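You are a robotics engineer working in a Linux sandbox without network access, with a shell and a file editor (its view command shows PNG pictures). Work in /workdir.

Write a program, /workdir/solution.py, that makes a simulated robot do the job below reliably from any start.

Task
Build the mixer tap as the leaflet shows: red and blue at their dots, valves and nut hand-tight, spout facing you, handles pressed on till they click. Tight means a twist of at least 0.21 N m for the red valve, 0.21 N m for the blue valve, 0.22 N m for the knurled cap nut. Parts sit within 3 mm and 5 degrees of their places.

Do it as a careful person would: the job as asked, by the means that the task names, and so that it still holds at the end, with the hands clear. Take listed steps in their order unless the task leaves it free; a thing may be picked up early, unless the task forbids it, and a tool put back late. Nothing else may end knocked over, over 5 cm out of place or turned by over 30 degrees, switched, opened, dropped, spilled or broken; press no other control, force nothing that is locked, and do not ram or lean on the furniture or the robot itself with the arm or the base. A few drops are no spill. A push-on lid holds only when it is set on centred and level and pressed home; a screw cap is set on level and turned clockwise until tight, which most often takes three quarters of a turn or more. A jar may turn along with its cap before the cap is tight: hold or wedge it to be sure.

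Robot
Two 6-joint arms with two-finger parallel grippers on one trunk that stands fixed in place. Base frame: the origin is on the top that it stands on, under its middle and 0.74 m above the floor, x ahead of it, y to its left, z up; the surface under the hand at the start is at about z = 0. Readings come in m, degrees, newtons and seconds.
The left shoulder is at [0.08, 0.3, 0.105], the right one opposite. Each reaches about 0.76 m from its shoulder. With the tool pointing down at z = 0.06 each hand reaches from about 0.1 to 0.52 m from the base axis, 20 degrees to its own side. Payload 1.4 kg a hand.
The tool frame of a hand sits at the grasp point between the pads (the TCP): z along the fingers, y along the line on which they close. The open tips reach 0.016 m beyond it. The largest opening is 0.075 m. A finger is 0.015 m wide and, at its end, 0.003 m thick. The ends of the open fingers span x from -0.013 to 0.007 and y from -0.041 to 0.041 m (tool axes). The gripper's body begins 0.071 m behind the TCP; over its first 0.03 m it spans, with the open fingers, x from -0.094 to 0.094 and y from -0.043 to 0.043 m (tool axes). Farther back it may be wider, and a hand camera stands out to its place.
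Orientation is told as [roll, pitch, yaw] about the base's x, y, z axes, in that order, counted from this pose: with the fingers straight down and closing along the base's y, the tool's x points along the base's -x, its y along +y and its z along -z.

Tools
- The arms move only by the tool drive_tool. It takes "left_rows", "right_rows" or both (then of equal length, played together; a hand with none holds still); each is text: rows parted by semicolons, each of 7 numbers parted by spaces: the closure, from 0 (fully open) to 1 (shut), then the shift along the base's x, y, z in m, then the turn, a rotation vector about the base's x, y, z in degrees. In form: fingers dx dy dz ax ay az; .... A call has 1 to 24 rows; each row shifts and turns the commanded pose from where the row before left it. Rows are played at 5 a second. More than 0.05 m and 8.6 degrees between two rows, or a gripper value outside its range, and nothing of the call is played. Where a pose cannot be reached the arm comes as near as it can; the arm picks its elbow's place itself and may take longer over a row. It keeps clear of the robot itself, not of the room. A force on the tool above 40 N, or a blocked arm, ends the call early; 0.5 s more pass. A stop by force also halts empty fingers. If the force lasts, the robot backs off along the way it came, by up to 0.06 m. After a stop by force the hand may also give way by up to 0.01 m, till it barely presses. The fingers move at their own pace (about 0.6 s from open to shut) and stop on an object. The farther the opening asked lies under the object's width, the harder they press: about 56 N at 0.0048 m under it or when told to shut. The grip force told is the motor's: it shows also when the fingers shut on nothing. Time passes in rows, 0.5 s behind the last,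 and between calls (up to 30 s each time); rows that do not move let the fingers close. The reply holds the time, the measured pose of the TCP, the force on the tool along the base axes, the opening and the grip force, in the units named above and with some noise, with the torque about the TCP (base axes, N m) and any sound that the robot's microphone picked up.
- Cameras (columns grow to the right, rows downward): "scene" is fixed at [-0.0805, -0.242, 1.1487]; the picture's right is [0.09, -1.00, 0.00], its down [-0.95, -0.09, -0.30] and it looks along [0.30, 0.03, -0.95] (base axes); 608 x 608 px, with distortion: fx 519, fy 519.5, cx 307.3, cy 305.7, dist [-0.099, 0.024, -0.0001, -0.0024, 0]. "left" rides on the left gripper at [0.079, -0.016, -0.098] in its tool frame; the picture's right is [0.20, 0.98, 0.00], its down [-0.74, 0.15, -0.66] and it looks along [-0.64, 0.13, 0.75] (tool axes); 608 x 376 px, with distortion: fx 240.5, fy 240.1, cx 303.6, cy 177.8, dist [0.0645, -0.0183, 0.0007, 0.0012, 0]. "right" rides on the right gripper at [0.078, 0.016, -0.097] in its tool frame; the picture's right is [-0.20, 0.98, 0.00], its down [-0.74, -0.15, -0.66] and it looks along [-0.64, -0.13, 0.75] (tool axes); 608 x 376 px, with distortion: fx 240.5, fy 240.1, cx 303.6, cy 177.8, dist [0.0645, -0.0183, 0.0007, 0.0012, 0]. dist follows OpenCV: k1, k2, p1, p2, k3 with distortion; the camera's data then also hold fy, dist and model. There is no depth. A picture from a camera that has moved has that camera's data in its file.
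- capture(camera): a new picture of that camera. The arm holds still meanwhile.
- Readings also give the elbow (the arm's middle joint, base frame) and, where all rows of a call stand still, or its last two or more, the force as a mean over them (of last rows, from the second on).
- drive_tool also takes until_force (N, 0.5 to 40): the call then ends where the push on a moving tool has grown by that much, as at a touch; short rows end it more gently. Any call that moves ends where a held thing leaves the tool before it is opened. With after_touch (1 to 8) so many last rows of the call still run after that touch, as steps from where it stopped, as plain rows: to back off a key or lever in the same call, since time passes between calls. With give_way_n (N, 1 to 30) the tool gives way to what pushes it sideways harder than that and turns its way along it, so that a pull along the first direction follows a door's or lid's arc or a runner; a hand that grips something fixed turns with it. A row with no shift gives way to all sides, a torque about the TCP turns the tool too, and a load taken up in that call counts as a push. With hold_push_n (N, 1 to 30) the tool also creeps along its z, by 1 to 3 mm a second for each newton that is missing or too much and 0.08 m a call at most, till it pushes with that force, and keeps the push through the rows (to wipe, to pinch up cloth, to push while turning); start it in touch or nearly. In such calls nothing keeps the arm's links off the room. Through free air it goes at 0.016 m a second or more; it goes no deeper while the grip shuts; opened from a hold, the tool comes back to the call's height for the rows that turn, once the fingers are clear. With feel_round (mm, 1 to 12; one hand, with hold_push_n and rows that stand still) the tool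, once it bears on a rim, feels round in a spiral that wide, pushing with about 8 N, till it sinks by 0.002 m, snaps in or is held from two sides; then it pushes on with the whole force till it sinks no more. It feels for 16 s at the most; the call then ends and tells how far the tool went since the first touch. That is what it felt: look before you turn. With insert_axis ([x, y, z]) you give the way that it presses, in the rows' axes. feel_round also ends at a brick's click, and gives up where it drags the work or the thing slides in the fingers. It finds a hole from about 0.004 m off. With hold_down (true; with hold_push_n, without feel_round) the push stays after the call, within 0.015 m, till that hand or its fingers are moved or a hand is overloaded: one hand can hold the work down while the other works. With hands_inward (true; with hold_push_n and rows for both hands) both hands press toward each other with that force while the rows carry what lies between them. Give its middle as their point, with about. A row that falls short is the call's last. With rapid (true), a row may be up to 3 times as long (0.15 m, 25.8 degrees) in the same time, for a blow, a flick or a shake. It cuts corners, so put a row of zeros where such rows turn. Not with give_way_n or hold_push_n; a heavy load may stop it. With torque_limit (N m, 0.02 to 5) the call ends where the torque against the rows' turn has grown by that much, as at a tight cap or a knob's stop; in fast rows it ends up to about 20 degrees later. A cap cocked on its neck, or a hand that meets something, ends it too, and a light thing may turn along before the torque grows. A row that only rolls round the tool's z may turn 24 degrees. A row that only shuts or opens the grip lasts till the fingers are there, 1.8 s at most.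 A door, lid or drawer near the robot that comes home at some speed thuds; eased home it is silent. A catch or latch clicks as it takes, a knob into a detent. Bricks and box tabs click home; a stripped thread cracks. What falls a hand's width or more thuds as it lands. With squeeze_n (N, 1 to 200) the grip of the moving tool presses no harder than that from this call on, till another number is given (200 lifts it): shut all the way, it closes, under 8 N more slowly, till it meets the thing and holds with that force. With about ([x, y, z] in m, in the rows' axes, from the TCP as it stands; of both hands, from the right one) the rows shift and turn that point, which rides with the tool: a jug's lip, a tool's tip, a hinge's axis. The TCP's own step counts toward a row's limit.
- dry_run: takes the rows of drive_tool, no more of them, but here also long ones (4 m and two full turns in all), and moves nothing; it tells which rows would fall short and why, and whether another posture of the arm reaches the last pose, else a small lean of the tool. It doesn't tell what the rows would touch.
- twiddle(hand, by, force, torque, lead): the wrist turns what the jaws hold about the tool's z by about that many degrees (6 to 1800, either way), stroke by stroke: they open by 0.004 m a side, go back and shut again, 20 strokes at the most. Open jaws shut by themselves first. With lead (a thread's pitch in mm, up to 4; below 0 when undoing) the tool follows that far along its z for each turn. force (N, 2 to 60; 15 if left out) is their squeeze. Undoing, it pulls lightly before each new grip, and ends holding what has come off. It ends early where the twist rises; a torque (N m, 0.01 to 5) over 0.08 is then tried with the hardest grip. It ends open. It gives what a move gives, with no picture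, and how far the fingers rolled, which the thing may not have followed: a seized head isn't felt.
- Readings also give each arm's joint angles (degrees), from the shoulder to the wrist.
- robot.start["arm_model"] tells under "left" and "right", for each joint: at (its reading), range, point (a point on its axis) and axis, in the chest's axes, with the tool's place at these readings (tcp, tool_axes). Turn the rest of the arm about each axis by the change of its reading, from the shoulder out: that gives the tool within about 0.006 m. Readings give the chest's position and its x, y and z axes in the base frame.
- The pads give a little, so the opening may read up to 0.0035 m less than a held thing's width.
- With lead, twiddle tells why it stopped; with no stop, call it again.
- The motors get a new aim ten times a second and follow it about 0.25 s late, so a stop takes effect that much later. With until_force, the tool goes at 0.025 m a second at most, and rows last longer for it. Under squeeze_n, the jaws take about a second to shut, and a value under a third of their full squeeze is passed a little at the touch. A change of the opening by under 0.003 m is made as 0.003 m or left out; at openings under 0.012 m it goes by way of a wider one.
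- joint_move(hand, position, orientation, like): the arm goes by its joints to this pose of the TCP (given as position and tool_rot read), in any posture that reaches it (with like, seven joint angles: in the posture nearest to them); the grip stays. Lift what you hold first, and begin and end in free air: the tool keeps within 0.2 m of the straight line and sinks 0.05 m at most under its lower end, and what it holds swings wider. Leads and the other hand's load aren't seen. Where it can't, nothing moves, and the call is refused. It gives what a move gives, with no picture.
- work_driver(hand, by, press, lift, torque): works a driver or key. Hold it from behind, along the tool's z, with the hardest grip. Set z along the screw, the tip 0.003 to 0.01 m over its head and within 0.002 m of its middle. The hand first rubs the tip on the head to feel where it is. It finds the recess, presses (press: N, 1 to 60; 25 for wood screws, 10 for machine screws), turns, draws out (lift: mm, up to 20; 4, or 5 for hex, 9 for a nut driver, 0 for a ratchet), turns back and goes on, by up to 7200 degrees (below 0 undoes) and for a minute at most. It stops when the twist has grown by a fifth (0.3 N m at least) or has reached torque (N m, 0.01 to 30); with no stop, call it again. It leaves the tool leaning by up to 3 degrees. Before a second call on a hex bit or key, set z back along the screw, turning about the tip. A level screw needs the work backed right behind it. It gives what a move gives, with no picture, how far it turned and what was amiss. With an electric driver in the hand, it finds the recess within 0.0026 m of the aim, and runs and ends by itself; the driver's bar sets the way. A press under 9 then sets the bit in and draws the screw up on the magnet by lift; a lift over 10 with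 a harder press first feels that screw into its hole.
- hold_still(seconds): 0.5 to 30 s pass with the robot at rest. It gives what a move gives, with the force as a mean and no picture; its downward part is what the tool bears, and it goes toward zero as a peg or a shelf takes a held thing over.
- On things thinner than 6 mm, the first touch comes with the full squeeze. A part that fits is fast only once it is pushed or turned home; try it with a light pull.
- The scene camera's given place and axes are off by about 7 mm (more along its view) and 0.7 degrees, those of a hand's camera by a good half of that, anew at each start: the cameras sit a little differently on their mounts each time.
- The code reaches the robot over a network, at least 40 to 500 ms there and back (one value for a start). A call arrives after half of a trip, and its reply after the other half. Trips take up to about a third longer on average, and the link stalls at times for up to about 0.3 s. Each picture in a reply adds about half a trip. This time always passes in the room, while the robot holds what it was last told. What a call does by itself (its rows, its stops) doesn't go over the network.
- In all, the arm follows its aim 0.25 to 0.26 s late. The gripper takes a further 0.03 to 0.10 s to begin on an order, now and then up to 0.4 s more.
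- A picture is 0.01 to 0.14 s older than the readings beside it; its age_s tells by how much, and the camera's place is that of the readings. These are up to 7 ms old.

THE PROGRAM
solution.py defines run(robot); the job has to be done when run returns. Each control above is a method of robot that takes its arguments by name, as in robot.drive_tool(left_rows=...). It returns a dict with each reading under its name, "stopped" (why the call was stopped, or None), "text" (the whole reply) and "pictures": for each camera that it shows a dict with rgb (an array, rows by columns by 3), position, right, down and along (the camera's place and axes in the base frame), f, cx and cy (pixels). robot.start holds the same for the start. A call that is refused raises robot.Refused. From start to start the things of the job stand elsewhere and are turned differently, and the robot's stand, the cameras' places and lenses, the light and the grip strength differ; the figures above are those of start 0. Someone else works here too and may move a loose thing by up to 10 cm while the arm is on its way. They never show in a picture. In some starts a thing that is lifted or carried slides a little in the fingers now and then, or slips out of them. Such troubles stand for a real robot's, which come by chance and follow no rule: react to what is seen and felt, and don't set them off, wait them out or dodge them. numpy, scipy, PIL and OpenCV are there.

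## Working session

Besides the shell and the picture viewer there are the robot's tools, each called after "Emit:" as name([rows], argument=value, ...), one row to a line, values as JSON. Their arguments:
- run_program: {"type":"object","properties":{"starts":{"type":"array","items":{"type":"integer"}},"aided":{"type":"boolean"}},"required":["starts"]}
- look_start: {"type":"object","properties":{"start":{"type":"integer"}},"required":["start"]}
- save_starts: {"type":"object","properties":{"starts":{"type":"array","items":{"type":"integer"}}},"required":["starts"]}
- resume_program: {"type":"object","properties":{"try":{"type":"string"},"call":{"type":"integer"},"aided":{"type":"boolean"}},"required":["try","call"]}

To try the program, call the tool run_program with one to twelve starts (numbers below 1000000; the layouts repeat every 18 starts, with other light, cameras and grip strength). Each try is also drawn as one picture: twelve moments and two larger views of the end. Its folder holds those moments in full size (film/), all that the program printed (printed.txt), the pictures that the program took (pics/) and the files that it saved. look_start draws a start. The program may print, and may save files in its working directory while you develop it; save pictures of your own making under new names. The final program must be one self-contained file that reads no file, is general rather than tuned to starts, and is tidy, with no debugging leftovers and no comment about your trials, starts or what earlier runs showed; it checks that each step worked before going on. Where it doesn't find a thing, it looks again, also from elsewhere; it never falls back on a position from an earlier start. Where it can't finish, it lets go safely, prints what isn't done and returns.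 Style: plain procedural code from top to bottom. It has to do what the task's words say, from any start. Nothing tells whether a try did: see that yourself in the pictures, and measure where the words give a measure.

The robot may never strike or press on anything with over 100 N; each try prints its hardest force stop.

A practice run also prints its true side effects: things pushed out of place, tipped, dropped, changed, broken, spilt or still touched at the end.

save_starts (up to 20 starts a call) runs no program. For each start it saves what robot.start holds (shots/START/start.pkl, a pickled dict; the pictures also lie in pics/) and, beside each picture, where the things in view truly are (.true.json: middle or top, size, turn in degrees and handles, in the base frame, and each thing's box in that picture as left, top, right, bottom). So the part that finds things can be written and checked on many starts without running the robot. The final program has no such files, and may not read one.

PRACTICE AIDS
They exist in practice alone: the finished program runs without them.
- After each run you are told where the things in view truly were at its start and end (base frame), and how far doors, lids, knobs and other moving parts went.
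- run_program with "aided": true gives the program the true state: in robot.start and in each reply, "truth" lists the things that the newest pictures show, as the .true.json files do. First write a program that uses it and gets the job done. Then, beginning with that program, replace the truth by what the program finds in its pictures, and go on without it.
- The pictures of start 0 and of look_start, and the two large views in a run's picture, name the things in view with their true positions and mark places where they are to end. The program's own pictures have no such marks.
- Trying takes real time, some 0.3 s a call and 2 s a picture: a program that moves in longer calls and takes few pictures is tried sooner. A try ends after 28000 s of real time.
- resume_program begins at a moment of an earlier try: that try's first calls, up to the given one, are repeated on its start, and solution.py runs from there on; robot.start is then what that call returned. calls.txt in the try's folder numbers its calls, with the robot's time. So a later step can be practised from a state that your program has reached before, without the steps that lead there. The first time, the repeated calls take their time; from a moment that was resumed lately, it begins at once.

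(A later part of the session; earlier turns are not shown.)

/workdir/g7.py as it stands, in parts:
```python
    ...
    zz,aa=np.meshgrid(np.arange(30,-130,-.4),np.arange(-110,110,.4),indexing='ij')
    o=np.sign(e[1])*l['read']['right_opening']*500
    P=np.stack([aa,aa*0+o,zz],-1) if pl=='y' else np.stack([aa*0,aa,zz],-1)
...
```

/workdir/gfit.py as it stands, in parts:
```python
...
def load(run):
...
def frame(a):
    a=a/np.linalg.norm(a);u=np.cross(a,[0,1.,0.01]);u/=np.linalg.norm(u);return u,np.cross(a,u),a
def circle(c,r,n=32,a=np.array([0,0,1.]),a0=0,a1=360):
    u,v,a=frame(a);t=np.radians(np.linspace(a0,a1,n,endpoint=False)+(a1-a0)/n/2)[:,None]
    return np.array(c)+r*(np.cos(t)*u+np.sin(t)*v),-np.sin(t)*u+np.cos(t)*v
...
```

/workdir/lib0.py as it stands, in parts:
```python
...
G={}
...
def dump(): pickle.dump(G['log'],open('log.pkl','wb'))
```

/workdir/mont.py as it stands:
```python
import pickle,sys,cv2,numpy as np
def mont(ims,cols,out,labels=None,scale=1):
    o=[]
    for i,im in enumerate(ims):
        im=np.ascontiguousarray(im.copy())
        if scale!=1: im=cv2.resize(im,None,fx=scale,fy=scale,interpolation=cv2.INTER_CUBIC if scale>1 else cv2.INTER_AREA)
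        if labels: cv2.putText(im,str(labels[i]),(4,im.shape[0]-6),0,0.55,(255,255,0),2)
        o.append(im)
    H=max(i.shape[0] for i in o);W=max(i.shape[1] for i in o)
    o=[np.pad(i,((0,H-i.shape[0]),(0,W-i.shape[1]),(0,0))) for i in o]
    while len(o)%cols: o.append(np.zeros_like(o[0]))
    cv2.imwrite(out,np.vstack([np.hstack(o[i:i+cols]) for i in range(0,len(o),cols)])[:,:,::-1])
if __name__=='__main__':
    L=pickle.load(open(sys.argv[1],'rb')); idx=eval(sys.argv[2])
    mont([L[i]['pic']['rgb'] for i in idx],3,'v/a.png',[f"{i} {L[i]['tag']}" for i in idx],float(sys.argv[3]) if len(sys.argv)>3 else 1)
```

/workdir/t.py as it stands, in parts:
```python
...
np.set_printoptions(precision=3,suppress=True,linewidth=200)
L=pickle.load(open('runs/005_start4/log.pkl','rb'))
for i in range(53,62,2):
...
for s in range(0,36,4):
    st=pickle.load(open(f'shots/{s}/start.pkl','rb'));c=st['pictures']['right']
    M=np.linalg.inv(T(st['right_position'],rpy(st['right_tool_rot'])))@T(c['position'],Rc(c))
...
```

```bash
mkdir -p /workdir/src && cd /workdir && cat > src/a_base.py <<'E'
"""Builds the mixer tap of the leaflet with the right arm.

Lengths are in mm and angles in degrees. The world frame lies on the table under the
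tap's post, with y toward the red dot. A part's frame has its origin at the middle of
its foot and z along its axis. Poses are 4 x 4 matrices.
"""
import itertools
from types import SimpleNamespace as Record

import cv2
import numpy as np
from scipy.spatial.transform import Rotation

S = Record()
UP = np.array([0.0, 0.0, 1.0])


class Failed(Exception):
    """A step did not work out."""


# ---------------------------------------------------------------- geometry

def unit(v):
    return v / np.maximum(np.linalg.norm(v, axis=-1, keepdims=True), 1e-9)


def length(v):
    return np.linalg.norm(v, axis=-1)


def shift(p):
    p = np.asarray(p, float)
    pose = np.zeros(p.shape[:-1] + (4, 4)) + np.eye(4)
    pose[..., :3, 3] = p
    return pose


def spin(axis, angle):
    """Turns about the x (0), y (1) or z (2) axis."""
    angle = np.radians(angle)
    i, j = (axis + 1) % 3, (axis + 2) % 3
    pose = np.zeros(np.shape(angle) + (4, 4)) + np.eye(4)
    pose[..., i, i] = pose[..., j, j] = np.cos(angle)
    pose[..., j, i] = np.sin(angle)
    pose[..., i, j] = -np.sin(angle)
    return pose


def motion(x):
    """The pose of a rotation vector followed by a shift."""
    x = np.asarray(x, float)
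    pose = shift(x[..., 3:])
    pose[..., :3, :3] = Rotation.from_rotvec(x[..., :3], degrees=True).as_matrix()
    return pose


def numbers(pose):
    """The inverse of motion."""
    turn = Rotation.from_matrix(pose[..., :3, :3]).as_rotvec(degrees=True)
    return np.concatenate([turn, pose[..., :3, 3]], axis=-1)


def inverse(pose):
    return np.linalg.inv(pose)


def carry(pose, points):
    return np.asarray(points, float) @ np.swapaxes(pose[..., :3, :3], -1, -2) + (
        pose[..., None, :3, 3] if np.ndim(points) > 1 else pose[..., :3, 3])


def origin(pose):
    return pose[..., :3, 3]


def tilt(pose):
    return np.degrees(np.arccos(np.clip(pose[..., 2, 2], -1, 1)))


def azimuth(v):
    return np.degrees(np.arctan2(v[..., 1], v[..., 0]))


def wrap(angle):
    return (angle + 180) % 360 - 180


def grid(*axes):
    return np.array(list(itertools.product(*axes)), float)


# ---------------------------------------------------------------- the arm's model

DOWN = np.diag([-1.0, 1.0, -1.0, 1.0])
ARM_FOOT = shift([60, -300, 0])
LINKS = np.array([[0, 0, 0], [20, 0, 105], [0, 0, 264], [245, 0, 60], [0, 0, -74], [0, 0, 0]])
AXES = (2, 1, 1, 1, 0, 2)
SENSES = np.array([1, 1, 1, 1, -1, -1])
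ZEROS = np.array([0, 0, 90, 90, 90, 0])
WRIST_TO_TOOL = shift([-44, 0, -166.25]) @ DOWN
LIMITS = np.array([[-148, -88, 2, -88, 2, -118], [173, 118, 175, 88, 178, 118]])
CAMERA_MOUNT = motion([-29.49, -36.28, 96.84, 78.7, 16.0, -98.6])

# How far the true arm may differ from its readings: joint offsets, sag per N m,
# the pose of its foot in the world, and the camera on its mount.
ERROR_SPREAD = np.array([0.01, 3, 3, 3, 3, 3, 0, 0.3, 0.4, 0.8, 0.8, 0,
                         0.3, 0.3, 20, 200, 200, 3, 0.3, 0.3, 0.3, 2.5, 2.5, 3.5]) + 1e-4


def joint_frames(q):
    frames, pose = [], np.eye(4)
    for j in range(6):
        pose = pose @ shift(LINKS[j]) @ spin(AXES[j], SENSES[j] * (q[..., j] - ZEROS[j]))
        frames.append(pose)
    return frames


def forward(q):
    return joint_frames(q)[5] @ WRIST_TO_TOOL


def backward(pose):
    """The joint angles for a pose of the tool over the arm's foot; NaN beyond reach."""
    wrist = pose @ inverse(WRIST_TO_TOOL)
    q1 = azimuth(origin(wrist))
    m = spin(2, -q1) @ wrist
    pitch = np.arctan2(m[..., 0, 2], m[..., 2, 2])
    out = m[..., 0, 3] + 74 * np.sin(pitch) - 20
    up = m[..., 2, 3] + 74 * np.cos(pitch) - 105
    span, upper, fore = np.hypot(out, up), 264, np.hypot(245, 60)
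    with np.errstate(invalid="ignore"):
        q2 = np.arctan2(out, up) - np.arccos((span**2 + upper**2 - fore**2) / (2 * span * upper))
    forearm = np.arctan2(out - upper * np.sin(q2), up - upper * np.cos(q2)) - np.arctan2(245, 60)
    angles = [np.radians(q1), q2, forearm - q2, pitch - forearm,
              np.arcsin(np.clip(m[..., 1, 2], -1, 1)), -np.arctan2(m[..., 1, 0], m[..., 1, 1])]
    return np.degrees(np.stack(angles, axis=-1)) + ZEROS


def weight_torques(q):
    frames = joint_frames(q)
    masses = ((3, 12.0, origin(frames[2])), (4, 7.0, origin(frames[3])),
              (6, 11.0, carry(frames[5], [0, 0, -40])))
    torques = [sum(weight * np.sum(np.cross(at - origin(frames[j]), -UP) * frames[j][..., :3, AXES[j]], -1)
                   for last, weight, at in masses if j < last) for j in range(6)]
    return np.stack(torques, axis=-1) * SENSES / 1000


def arm_foot(errors):
    return shift(S.foot_guess) @ motion(errors[12:18])


def true_tool(q, errors=None):
    """Where the tool is in the world when the joints read q."""
    errors = S.errors if errors is None else errors
    return arm_foot(errors) @ forward(q + errors[:6] + errors[6:12] * weight_torques(q))


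def true_mount(errors):
    return CAMERA_MOUNT @ motion(errors[18:])


def joints_for(pose):
    """What the joints must read for the tool to be at this pose in the world."""
    q = backward(inverse(arm_foot(S.errors)) @ pose) - S.errors[:6]
    return q - S.errors[6:12] * weight_torques(q - S.errors[6:12] * weight_torques(q))


def joint_margin(q):
    return np.nan_to_num(np.minimum(q - LIMITS[0], LIMITS[1] - q).min(-1), nan=-99)


def attitude(heading, lean):
    """Fingers down, closing level, and leaning toward the heading."""
    return spin(2, heading) @ spin(1, -np.asarray(lean, float)) @ DOWN


def bearing(point):
    return azimuth(point - origin(arm_foot(S.errors)))


E
cat > src/c_see.py <<'E'
# ---------------------------------------------------------------- pictures

def make_view(picture, q, opening):
    rgb = np.ascontiguousarray(picture["rgb"], np.uint8)
    lens = np.array([[picture["f"], 0, picture["cx"]], [0, picture["fy"], picture["cy"]], [0, 0, 1]])
    view = Record(rgb=rgb, lens=lens, dist=np.array(picture["dist"], float), q=q, opening=opening,
                  image=cv2.GaussianBlur((rgb / np.float32(255)) ** 0.75 * 255, (0, 0), 0.5), edges=None)
    pose_view(view)
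    return view


def pose_view(view):
    view.tool = true_tool(view.q)
    view.eye = view.tool @ true_mount(S.errors)
    view.free = finger_mask(view)


def pixels(view, local):
    """Where points, given in the camera's frame, show in the picture; far outside if behind it."""
    depth = np.maximum(local[..., 2], 1.0)
    x, y = local[..., 0] / depth, local[..., 1] / depth
    r2 = np.minimum(x * x + y * y, 3.0)
    k1, k2, p1, p2 = view.dist[:4]
    gain = 1 + k1 * r2 + k2 * r2 * r2
    u = x * gain + 2 * p1 * x * y + p2 * (r2 + 2 * x * x)
    v = y * gain + p1 * (r2 + 2 * y * y) + 2 * p2 * x * y
    return np.stack([u, v], -1) * np.diag(view.lens)[:2] + view.lens[:2, 2]


def project(view, points):
    return pixels(view, carry(inverse(view.eye), points))


def rays(view, uv):
    flat = cv2.undistortPoints(np.asarray(uv, float).reshape(-1, 1, 2), view.lens, view.dist).reshape(-1, 2)
    return unit(np.c_[flat, np.ones(len(flat))] @ view.eye[:3, :3].T)


def on_level(view, uv, height):
    ray = rays(view, uv)
    return origin(view.eye) + ray * ((height - view.eye[2, 3]) / np.minimum(ray[:, 2:], -1e-3))


def sample(image, uv, how=cv2.INTER_LINEAR):
    flat = np.asarray(uv, np.float32).reshape(-1, 2)
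    padded = np.resize(flat, (len(flat) // 1024 + 1, 1024, 2))
    values = cv2.remap(image, padded, None, how).reshape((-1,) + image.shape[2:])
    return values[:len(flat)].reshape(uv.shape[:-1] + image.shape[2:])


def is_free(view, uv):
    return sample(view.free, uv, cv2.INTER_NEAREST) > 0


def finger_points(opening, side, points):
    return np.array(points, float) * [1, side, 1] + [0, side * opening / 2, 0]


def finger_mask(view):
    """Marks the part of the picture that the gripper leaves free."""
    free = np.zeros(view.rgb.shape[:2], np.uint8)
    free[3:262, 3:-3] = 1
    camera = inverse(view.eye) @ view.tool
    for side in (1, -1):
        back = finger_points(view.opening, side, FINGER_BACK)
        pad = finger_points(view.opening, side, FINGER_PAD)
        outline = pixels(view, carry(camera, np.r_[back[::-1], pad])).round().astype(np.int32)
        cv2.fillPoly(free, [outline], 0)
        cv2.polylines(free, [outline], True, 0, 5)
    return free


# ---------------------------------------------------------------- outlines of things

def rim(radius, height, centre=(0, 0), start=0, end=360):
    count = int(np.clip(radius * (end - start) / 130, 4 + (end - start) / 40, 48))
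    angle = np.radians(start + (np.arange(count) + 0.5) * (end - start) / count)
    cos, sin = np.cos(angle), np.sin(angle)
    return np.c_[centre[0] + radius * cos, centre[1] + radius * sin, height + 0 * cos, -sin, cos, 0 * cos]


def line(*corners, step=4.0):
    pieces = []
    for a, b in zip(np.array(corners[:-1], float), np.array(corners[1:], float)):
        count = max(int(length(b - a) / step), 1)
        share = (np.arange(count)[:, None] + 0.5) / count
        pieces.append(np.c_[a + share * (b - a), np.tile(unit(b - a), (count, 1))])
    return np.concatenate(pieces)


def rod(radius, low, high, centre=(0, 0)):
    return [*centre, low, *centre, high, radius]


def shape(edges, rods=(), solids=()):
    """Sharp edges, cylinders whose sides show, and cylinders that only hide what is behind them."""
    sides = [np.c_[piece, np.full(len(piece), way * r[6])] for r in rods for way in (1, -1)
             for piece in [line(r[:3], r[3:6], step=2.5)]]
    return Record(edges=np.concatenate(edges), sides=np.concatenate(sides + [np.zeros((0, 7))]),
                  solids=np.array(list(rods) + list(solids), float).reshape(-1, 7))


def moved_solids(solids, pose):
    return np.c_[carry(pose, solids[:, :3]), carry(pose, solids[:, 3:6]), solids[:, 6]]


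def hidden(points, eye, solids, skin=0.4):
    """Which points lie behind one of the cylinders, as seen from the eye."""
    axis = unit(solids[:, 3:6] - solids[:, :3])
    height = length(solids[:, 3:6] - solids[:, :3])
    start = points[:, None] - solids[:, :3]
    way = (eye - points)[:, None]
    start_z, way_z = (start * axis).sum(2), (way * axis).sum(2) + 1e-9
    a = (way * way).sum(2) - way_z**2 + 1e-9
    b = (start * way).sum(2) - start_z * way_z
    square = b * b - a * ((start * start).sum(2) - start_z**2 - (solids[:, 6] - skin) ** 2)
    root = np.sqrt(np.maximum(square, 0))
    low, high = (skin - start_z) / way_z, (height - skin - start_z) / way_z
    enter = np.maximum(np.maximum((-b - root) / a, np.minimum(low, high)), 0)
    leave = np.minimum(np.minimum((-b + root) / a, np.maximum(low, high)), 1)
    return ((square > 0) & (leave > enter)).any(1)


def outline(form, eye):
    """The points and directions of a shape's edges that face an eye given in the shape's frame."""
    middle, axis, radius = form.sides[:, :3], form.sides[:, 3:6], form.sides[:, 6:]
    toward = eye - middle
    toward -= axis * (toward * axis).sum(1, keepdims=True)
    near = np.minimum(abs(radius) / length(toward)[:, None], 0.99)
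    side = abs(radius) * near * unit(toward) + radius * np.sqrt(1 - near**2) * np.cross(axis, unit(toward))
    points, ways = np.r_[form.edges[:, :3], middle + side], np.r_[form.edges[:, 3:], axis]
    shown = ~hidden(points, eye, form.solids)
    return points[shown], ways[shown]


def seen_outline(view, form, pose, screens):
    """The same in the world, without what the fingers or the screening cylinders hide."""
    points, ways = outline(form, origin(inverse(pose) @ view.eye))
    points, ways = carry(pose, points), ways @ pose[:3, :3].T
    shown = is_free(view, project(view, points))
    if screens is not None and len(screens):
        shown[shown] = ~hidden(points[shown], origin(view.eye), screens)
    return points[shown], ways[shown]


def normals(view, points, ways):
    uv = project(view, points)
    along = unit(project(view, points + 0.1 * ways) - uv)
    return uv, along[..., ::-1] * [1, -1]


def edge_map(view):
    """Strength and doubled direction of the picture's edges, sharp and blurred."""
    if view.edges is None:
        gx, gy = (cv2.Sobel(view.image, cv2.CV_32F, *d, scale=1 / 8) for d in ((1, 0), (0, 1)))
        xx, yy, xy = (gx * gx).sum(2), (gy * gy).sum(2), (gx * gy).sum(2)
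        field = np.dstack([xx - yy, 2 * xy]) / (xx + yy + 90)[..., None] * view.free[..., None]
        view.edges = field.astype(np.float32)
    return view.edges


def edge_scores(view, points, ways):
    """How well outlines (the last axis but one runs along each) lie on edges, from -1 to 1."""
    uv, n = normals(view, points, ways)
    field = sample(edge_map(view), uv)
    return (field[..., 0] * (n[..., 0] ** 2 - n[..., 1] ** 2) + field[..., 1] * 2 * n[..., 0] * n[..., 1]).mean(-1)


def best_pose(view, form, poses, screens=None):
    """The best of some poses that lie near one another, and its score."""
    middle = poses[len(poses) // 2]
    points, ways = seen_outline(view, form, middle, screens)
    if len(points) < 8:
        return middle, 0.0
    stride = len(points) // 150 + 1
    moves = poses @ inverse(middle)
    scores = edge_scores(view, carry(moves, points[::stride]), ways[::stride] @ np.swapaxes(moves[:, :3, :3], 1, 2))
    return poses[scores.argmax()], scores.max()


def nearest_edges(view, uv, normal, reach):
    """The distance along each normal to the picture's edge, and that edge's weight."""
    steps = np.arange(-reach - 0.5, reach + 0.51, 0.25)
    profile = sample(view.image, uv[:, None] + steps[:, None] * normal[:, None], cv2.INTER_CUBIC)
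    slope, steps = length(profile[:, 4:] - profile[:, :-4]), steps[2:-2]
    best = (slope * np.exp(-0.5 * (steps / reach) ** 2)).argmax(1)
    strength = slope[np.arange(len(best)), best]
    found = (best > 0) & (best < len(steps) - 1) & (strength > 7)
    return steps[best], found * np.minimum(strength / 22, 1)


def fit(views, form, pose, spread, pivot=None, screens=None, prior=None, reaches=(4, 3, 2.5, 2, 1.5, 1.5)):
    """Moves a pose until the shape's outline lies on the edges in the pictures.

    spread tells how far it may turn about and shift along the pivot's axes from the prior pose.
    """
    prior = pose if prior is None else prior
    pivot = shift(origin(prior)) if pivot is None else pivot
    x = numbers(inverse(pivot) @ pose @ inverse(prior) @ pivot)
    stiffness = np.diag(1 / np.array(spread, float) ** 2)
    for reach in reaches:
        information, pull, matched, count = np.zeros((6, 6)), -stiffness @ x, 0.0, 0
        nudges = pivot @ motion(x + 0.01 * np.eye(6)) @ inverse(pivot @ motion(x))
        for view in views:
            points, ways = seen_outline(view, form, pose, screens)
            if len(points) < 4:
                continue
            uv, normal = normals(view, points, ways)
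            gap, weight = nearest_edges(view, uv, normal, reach)
            slopes = ((project(view, carry(nudges, points)) - uv) * normal).sum(2) / 0.01
            matched += np.sum(weight * (abs(gap) < 0.8))
            count += len(points)
            weight = weight / (1 + (3 * gap / reach) ** 2) / 0.6
            information += (slopes * weight) @ slopes.T
            pull += slopes @ (weight * gap)
        x = x + np.linalg.solve(information + stiffness, pull)
        pose = pivot @ motion(x) @ inverse(pivot) @ prior
    return Record(pose=pose, x=x, information=information, match=matched / max(count, 1), count=count)


E
cat > ffit.py <<'E'
exec(open('src/a_base.py').read());exec(open('src/c_see.py').read())
import pickle
from mont import mont
np.set_printoptions(precision=2,suppress=True,linewidth=200)
S.errors=np.zeros(24);S.foot_guess=np.zeros(3)
FINGER_BACK=[[7,2,16],[8,25,-50]];FINGER_PAD=[[-5,0,16],[-60,0,-40]]
V=[]
def add(c,side,o,g):
    c=dict(c)
    if side=='left': c['rgb']=c['rgb'][:,::-1];c['cx']=607-c['cx'];d=list(c['dist']);d[3]*=-1;c['dist']=d
    v=make_view(c,ZEROS*1.,o*1e3);v.tool=np.eye(4);v.g=g;V.append(v)
L=pickle.load(open('runs/005_start4/log.pkl','rb'))
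for i in range(52,62): add(L[i]['pic'],L[i]['cam'],L[i]['read'][L[i]['cam']+'_opening'],8+i%2)
for s in range(36):
    st=pickle.load(open(f'shots/{s}/start.pkl','rb'))
    for k,side in enumerate(('left','right')): add(st['pictures'][side],side,.075,2*s+k)
# blade: back ridge (x,y,z), pad far edge (x,z), near tip; root corners per finger
init=np.array([7,2,16, 7,5,0, 7.5,14,-24, 8,24,-48,  -5,16, -22,-3, -44,-27, -62,-42,  9,26,-56,  9,27,-72, 0,26,-68.])
def model(p,o):
    B=p[:12].reshape(4,3);P=np.c_[p[12:20:2],np.zeros(4),p[13:20:2]];E=[]
    def ln(a,b,n): t=(np.arange(n)[:,None]+.5)/n;return np.c_[a+t*(b-a),np.tile(unit(b-a),(n,1))]
    for sd in (1,-1):
        f=lambda x:finger_points(o,sd,x)
        e=[ln(f(B[i]),f(B[i+1]),12) for i in range(3)]
        if o>15 and (sd<0 or o>40): e+=[ln(f(P[i]),f(P[i+1]),10) for i in range(3)]
        if o>15 and (sd<0 or o>60): e+=[ln(f(np.r_[B[0,0],0,B[0,2]]),f(P[0]),3)]
        e+=[ln(f(np.r_[B[0,0],0,B[0,2]]),f(B[0]),2)]
        e+=[ln(f(B[3]),f(p[20:23]),6)] if sd>0 else [ln(f(B[3]),f(p[23:26]),10)]
        E+=e
    return np.concatenate(E)
p=init.copy();X=np.zeros((72,6));sp=np.array([.25,.25,.25,2.2,2.2,3])
def cam(v,x): v.eye=CAMERA_MOUNT@motion(x);return v
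def darkedge(v,uv,n,reach):
    return nearest_edges(v,uv,n,reach)
def show(ids,out):
    ims=[]
    for i in ids:
        v=cam(V[i],X[V[i].g]);im=cv2.resize((np.sqrt(v.rgb[100:340,80:560]/255.)*255).astype('uint8'),None,fx=2,fy=2,interpolation=cv2.INTER_CUBIC)
        for u in (project(v,model(p,v.opening)[:,:3])-[80,100]+.5)*2-.5: cv2.circle(im,(int(round(u[0])),int(round(u[1]))),1,(0,255,0),-1)
        ims.append(im)
    mont(ims,2,out,ids)
if __name__=='__main__':
    for v in V: v.free[:]=1
    done=set()
    for v in V:
        if v.g in done: continue
        done.add(v.g);E=model(p,v.opening);cam(v,np.zeros(6));G=grid([0],[0],[0],np.arange(-6,6.1,.7),np.arange(-6,6.1,.7),np.arange(-8,8.1,1.3))
        M=CAMERA_MOUNT@inverse(motion(G))@inverse(CAMERA_MOUNT);v.edges=None;v.edges=cv2.GaussianBlur(edge_map(v),(0,0),2)
        X[v.g]=G[edge_scores(v,carry(M,E[::2,:3]),E[::2,3:]).argmax()]
    print(X.mean(0),X.std(0));show([1,5,11,13],'v/a.png');pickle.dump(X,open('v/X0.pkl','wb'))
E
python ffit.py
```

```text
[ 0.    0.    0.   -0.57 -3.86  2.98] [0.   0.   0.   2.57 2.06 4.46]
```

View /workdir/v/a.png

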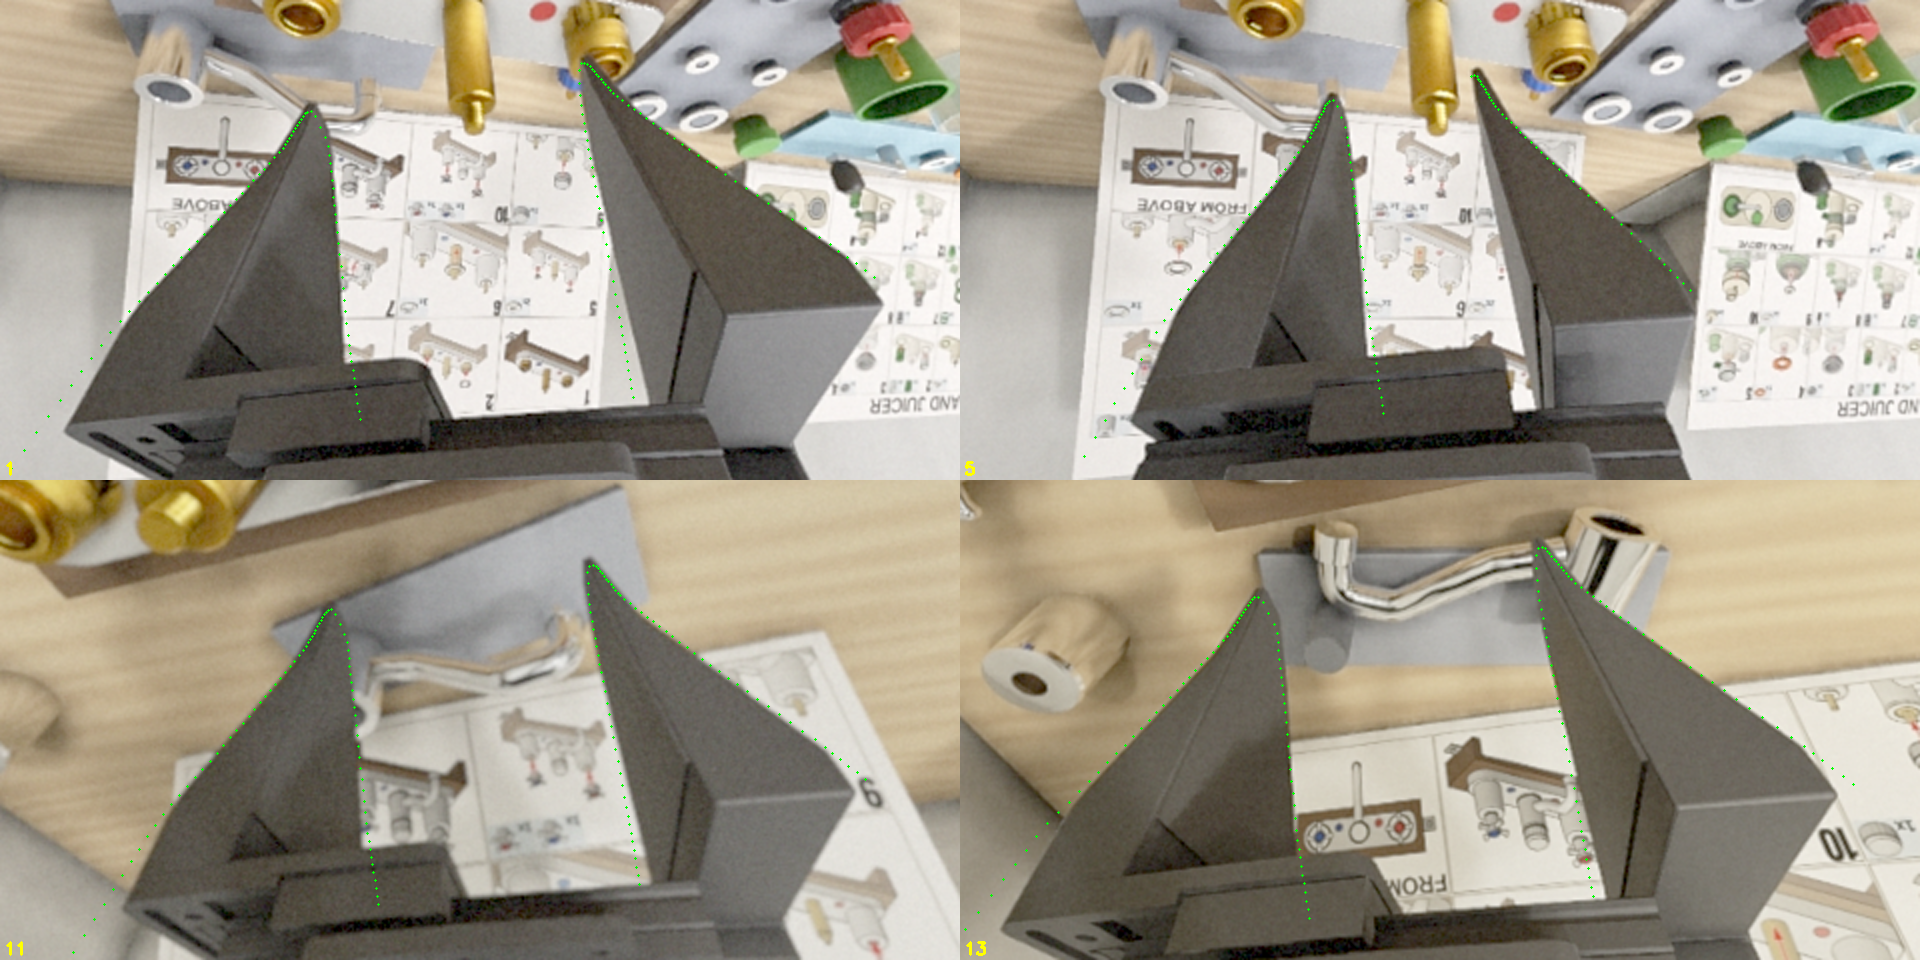

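```bash
cd /workdir && cat > ffit2.py <<'E'
from ffit import *
import ffit
X=ffit.X;X[:]=pickle.load(open('v/X0.pkl','rb'));X[:]-=X.mean(0);X[8:10,3:]=[1,3,-2]
p=ffit.p
p[:]=[7,2,11, 7,5,-5, 7.5,14,-27, 8,23,-49,  -5,11, -22,-8, -40,-26, -55,-38,  9,25,-55,  9,25,-66, 0,26,-68.]
for v in V: v.free[:]=1
done=set()
for v in V:
    if v.g in done: continue
    done.add(v.g);E=model(p,v.opening);cam(v,np.zeros(6));G=grid([0],[0],[0],np.arange(-6,6.1,.7),np.arange(-6,6.1,.7),np.arange(-8,8.1,1.3))
    M=CAMERA_MOUNT@inverse(motion(G))@inverse(CAMERA_MOUNT);v.edges=None;v.edges=cv2.GaussianBlur(edge_map(v),(0,0),2)
    X[v.g]=G[edge_scores(v,carry(M,E[::2,:3]),E[::2,3:]).argmax()]
p0=p.copy();n=len(p)
for reach in (10,8,8,6,6,5,4,4,3,3,2,2,2,1.5,1.5,1.5):
    N=n+72*6;H=np.diag(np.r_[np.full(n,1/4.**2),np.tile(1/sp**2,72)]);g=-H@np.r_[p-p0,X.ravel()];res=[]
    for v in V:
        E=model(p,v.opening);cam(v,X[v.g]);uv,nn=normals(v,E[:,:3],E[:,3:]);d,w=nearest_edges(v,uv,nn,reach)
        Jp=[((project(v,model(p+.01*e,v.opening)[:,:3])-uv)*nn).sum(1)*100 for e in np.eye(n)]
        Jx=[((project(cam(v,X[v.g]+.01*e),E[:,:3])-uv)*nn).sum(1)*100 for e in np.eye(6)]
        Jm=np.array(Jp+Jx);w=w/(1+(3*d/reach)**2)/.5;ix=np.r_[:n,n+6*v.g:n+6*v.g+6]
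        H[np.ix_(ix,ix)]+=(Jm*w)@Jm.T;g[ix]+=Jm@(w*d);res+=list(d[w>0])
    s=np.linalg.solve(H,g);p+=s[:n];X+=s[n:].reshape(72,6);print(reach,np.median(np.abs(res)),np.percentile(np.abs(res),90))
print(p[:12].reshape(4,3),p[12:20].reshape(4,2),p[20:26]);print(np.sqrt(np.diag(np.linalg.inv(H)))[:n+12]);print(X.mean(0),X.std(0),X[8:10],X[::2].mean(0),X[1::2].mean(0))
print(X[:12],X[36:48])
show([1,5,11,13],'v/a.png')
E
python ffit2.py
```

```text
10 1.75 4.75
8 0.5 1.75
8 0.25 1.0
6 0.25 0.75
6 0.25 0.75
5 0.25 0.75
4 0.25 0.75
4 0.25 0.75
3 0.25 0.75
3 0.25 0.75
2 0.25 0.5
2 0.25 0.5
2 0.25 0.75
1.5 0.25 0.5
1.5 0.25 0.5
1.5 0.25 0.5
[[  6.57   2.38  14.01]
 [  8.24   6.21 -14.89]
 [  9.13  11.66 -30.27]
 [  9.51  19.94 -51.25]] [[ -4.2   15.24]
 [-17.3    0.39]
 [-42.98 -38.54]
 [-44.15 -41.86]] [  8.35  22.89 -56.13   5.72  24.14 -65.38]
[0.31 0.04 0.33 0.3  0.05 0.34 0.31 0.83 2.24 0.31 0.1  0.32 0.33 0.33 0.56 0.69 0.38 0.55 1.39 3.77 0.9  2.04 3.36 1.07 1.14 3.72 4.   4.   4.   0.11 0.17 0.09 0.44 0.32 0.39 0.13 0.17 0.11 0.48
 0.36 0.42]
[ 0.07  0.06  0.43 -0.45  0.07  0.28] [0.17 0.14 0.18 2.32 2.24 4.33] [[ 0.51  0.3   0.55 -1.31  0.42 -1.91]
 [ 0.16  0.36  0.16 -0.26  3.41 -0.91]] [ 0.08  0.03  0.4  -0.91  0.29  1.  ] [ 0.05  0.08  0.47  0.01 -0.15 -0.43]
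[[ 0.29 -0.06  0.6  -2.03  1.67  4.06]
 [ 0.29 -0.1   0.44 -2.57 -1.3  -8.47]
 [-0.   -0.01  0.41 -4.65 -2.81  0.36]
 [-0.14  0.2   0.59  2.56  1.31  1.  ]
 [ 0.12  0.05  0.51 -0.05 -0.9   0.8 ]
 [-0.06 -0.06  0.41  0.85 -1.48  1.81]
 [ 0.19 -0.1   0.18 -2.27  1.31  1.83]
 [ 0.11  0.02  0.42 -0.71  1.06 -0.74]
 [ 0.51  0.3   0.55 -1.31  0.42 -1.91]
 [ 0.16  0.36  0.16 -0.26  3.41 -0.91]
 [-0.14  0.05  0.33 -4.92 -2.62  9.23]
 [-0.06  0.12  0.4   0.95 -2.23  3.99]] [[-0.21  0.24  0.77 -1.08  4.46  4.76]
 [ 0.14  0.12  0.71  0.83 -0.88 -5.12]
 [ 0.04 -0.08  0.32 -3.77  1.35  6.89]
 [ 0.    0.06  0.34 -0.25  0.58 -4.94]
 [ 0.16  0.05  0.28 -1.68 -1.04  2.46]
 [-0.13  0.23  0.51  2.82  1.87 -2.78]
 [ 0.31  0.26  0.96  0.63 -0.31  4.05]
 [-0.17  0.12  0.43  2.46  4.88 -4.63]
 [ 0.27 -0.18  0.27 -1.34 -0.05  2.01]
 [ 0.    0.14  0.57 -1.21  2.12 -2.61]
 [ 0.56  0.    0.42  1.73 -0.02 -0.9 ]
 [-0.12  0.03  0.49 -2.31  3.11 -0.07]]
```

View /workdir/v/a.png

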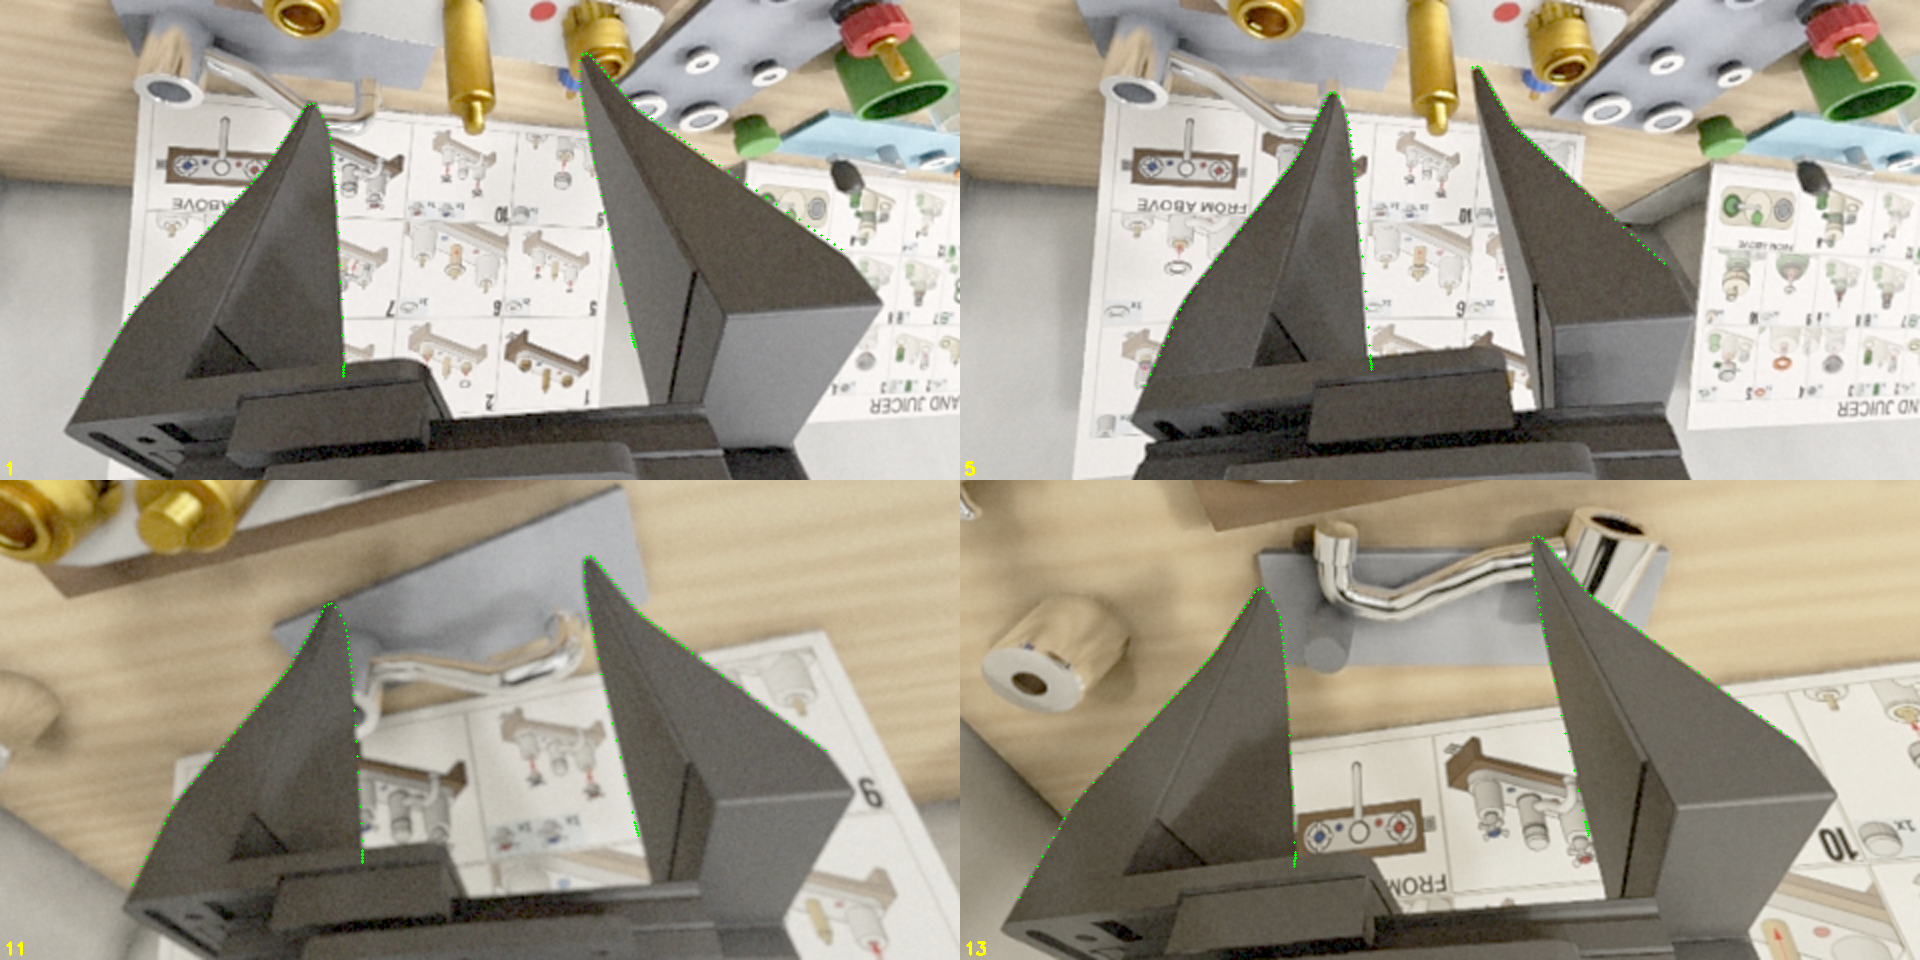

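```bash
cd /workdir && cat > ffit3.py <<'E'
from ffit import *
import ffit,sys,glob
X=ffit.X
blade=np.array([[6.6,0,14.5],[6.6,2.4,14],[8.2,6.2,-14.9],[9.1,11.7,-30.3],[9.5,20,-51.2],[9,24,-63],[-4.2,0,15],[-17.3,0,.4],[-30,0,-19],[-42,0,-37]])
p=np.r_[blade.ravel(),blade.ravel()];p[15:18]=[9.5,22,-55]
def model(p,o):
    E=[]
    def ln(a,b,n): t=(np.arange(n)[:,None]+.5)/n;return np.c_[a+t*(b-a),np.tile(unit(b-a),(n,1))]
    for sd,B in zip((1,-1),p.reshape(2,-1,3)):
        B=finger_points(o,sd,B)
        E+=[ln(B[i],B[i+1],n) for i,n in enumerate((2,14,10,12,5))]
        if o>15 and (sd<0 or o>40): E+=[ln(B[i],B[i+1],10) for i in (6,7,8)]
        if o>15 and (sd<0 or o>60): E+=[ln(B[0],B[6],3)]
    return np.concatenate(E)
ffit.model=model;ffit.p=p
for v in V: v.free[:]=1
done=set()
for v in V:
    if v.g in done: continue
    done.add(v.g);E=model(p,v.opening);cam(v,np.zeros(6));G=grid([0],[0],[0],np.arange(-7,7.1,.7),np.arange(-7,7.1,.7),np.arange(-13,13.1,1.3))
    M=CAMERA_MOUNT@inverse(motion(G))@inverse(CAMERA_MOUNT);v.edges=None;v.edges=cv2.GaussianBlur(edge_map(v),(0,0),1.5)
    X[v.g]=G[edge_scores(v,carry(M,E[::2,:3]),E[::2,3:]).argmax()]
p0=p.copy();n=len(p);sp=np.array([.22,.22,.22,2.3,2.3,4.3])
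for reach in (6,5,4,4,3,3,2,2,2,1.5,1.5,1.5):
    N=n+72*6;H=np.diag(np.r_[np.full(n,1/1.5**2),np.tile(1/sp**2,72)]);g=-H@np.r_[p-p0,X.ravel()];res=[]
    for v in V:
        E=model(p,v.opening);cam(v,X[v.g]);uv,nn=normals(v,E[:,:3],E[:,3:]);d,w=nearest_edges(v,uv,nn,reach)
        Jp=[((project(v,model(p+.01*e,v.opening)[:,:3])-uv)*nn).sum(1)*100 for e in np.eye(n)]
        Jx=[((project(cam(v,X[v.g]+.01*e),E[:,:3])-uv)*nn).sum(1)*100 for e in np.eye(6)]
        Jm=np.array(Jp+Jx);w=w/(1+(3*d/reach)**2)/.3;ix=np.r_[:n,n+6*v.g:n+6*v.g+6]
        H[np.ix_(ix,ix)]+=(Jm*w)@Jm.T;g[ix]+=Jm@(w*d);res+=list(d[w>0])
    s=np.linalg.solve(H,g);p+=s[:n];X+=s[n:].reshape(72,6)
print(reach,np.mean(np.abs(res)),np.percentile(np.abs(res),90))
print(np.c_[p.reshape(2,-1,3)[0],p.reshape(2,-1,3)[1]]);print(X.mean(0),X.std(0),X[8:10],X[::2].mean(0),X[1::2].mean(0))
print(p.reshape(2,-1,3).round(2).tolist())
show([1,5,11,13],'v/a.png')
E
python ffit3.py
```

```text
1.5 0.11593125103288712 0.25
[[  6.83   0.16  13.12   6.29   0.11  14.1 ]
 [  7.61   2.55  13.41   7.98   1.85  12.71]
 [  7.79   7.48 -14.31   8.34   6.33 -14.61]
 [  8.64  13.09 -29.52   8.4   12.73 -30.13]
 [  8.59  21.79 -50.3    8.11  21.71 -50.99]
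 [  8.72  23.43 -54.45   6.4   23.67 -62.67]
 [ -3.67   0.19  13.85  -4.1    0.17  14.26]
 [-16.56   0.23  -0.48 -16.97   0.26   0.38]
 [-31.55   1.24 -17.62 -32.26   1.2  -17.07]
 [-44.5    1.88 -35.03 -46.06   1.86 -33.56]]
[-0.   -0.   -0.   -0.22 -0.17 -1.45] [0.17 0.14 0.18 2.37 2.32 4.42] [[ 0.15  0.09  0.2  -0.68 -0.68 -3.25]
 [-0.18  0.02 -0.25  0.65  2.46 -2.35]] [ 0.01 -0.02 -0.03 -0.69  0.07 -0.74] [-0.02  0.01  0.02  0.25 -0.42 -2.15]
[[[6.83, 0.16, 13.12], [7.61, 2.55, 13.41], [7.79, 7.48, -14.31], [8.64, 13.09, -29.52], [8.59, 21.79, -50.3], [8.72, 23.43, -54.45], [-3.67, 0.19, 13.85], [-16.56, 0.23, -0.48], [-31.55, 1.24, -17.62], [-44.5, 1.88, -35.03]], [[6.29, 0.11, 14.1], [7.98, 1.85, 12.71], [8.34, 6.33, -14.61], [8.4, 12.73, -30.13], [8.11, 21.71, -50.99], [6.4, 23.67, -62.67], [-4.1, 0.17, 14.26], [-16.97, 0.26, 0.38], [-32.26, 1.2, -17.07], [-46.06, 1.86, -33.56]]]
```

```bash
cd /workdir && sed -e 's/^p=np.r_\[blade.ravel.*/blade+=[-.8,0,1.2];blade[8:,1]=[1.2,1.9];p=blade.ravel().copy()/' -e 's/for sd,B in zip((1,-1),p.reshape(2,-1,3)):/for sd,B in zip((1,-1),[p.reshape(-1,3)]*2):/' -e 's/enumerate((2,14,10,12,5))/enumerate((2,14,10,12))/' -e 's/np.full(n,1\/1.5\*\*2)/np.full(n,1\/3.**2)/' -e 's/^print(np.c_.*;print(X.mean/print(X.mean/' -e 's/p.reshape(2,-1,3).round/p.reshape(-1,3).round/' ffit3.py > ffit4.py && python ffit4.py
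```

```text
1.5 0.10571962284291052 0.25
[ 0.    0.01  0.01 -0.23 -0.   -0.16] [0.16 0.12 0.18 2.42 2.37 4.42] [[ 0.13  0.11  0.22 -0.69 -0.7  -1.83]
 [-0.18  0.1  -0.23  0.51  2.53 -1.02]] [ 0.02  0.01 -0.01 -0.73  0.25  0.54] [-0.02  0.02  0.02  0.27 -0.25 -0.86]
[[5.5, 0.12, 14.63], [6.36, 2.5, 14.7], [6.24, 7.51, -12.61], [6.38, 13.88, -28.21], [6.24, 22.62, -48.87], [8.2, 24.0, -61.8], [-4.5, -0.01, 14.44], [-17.43, 0.06, 0.4], [-32.1, 1.1, -15.74], [-46.83, 2.07, -32.19]]
```

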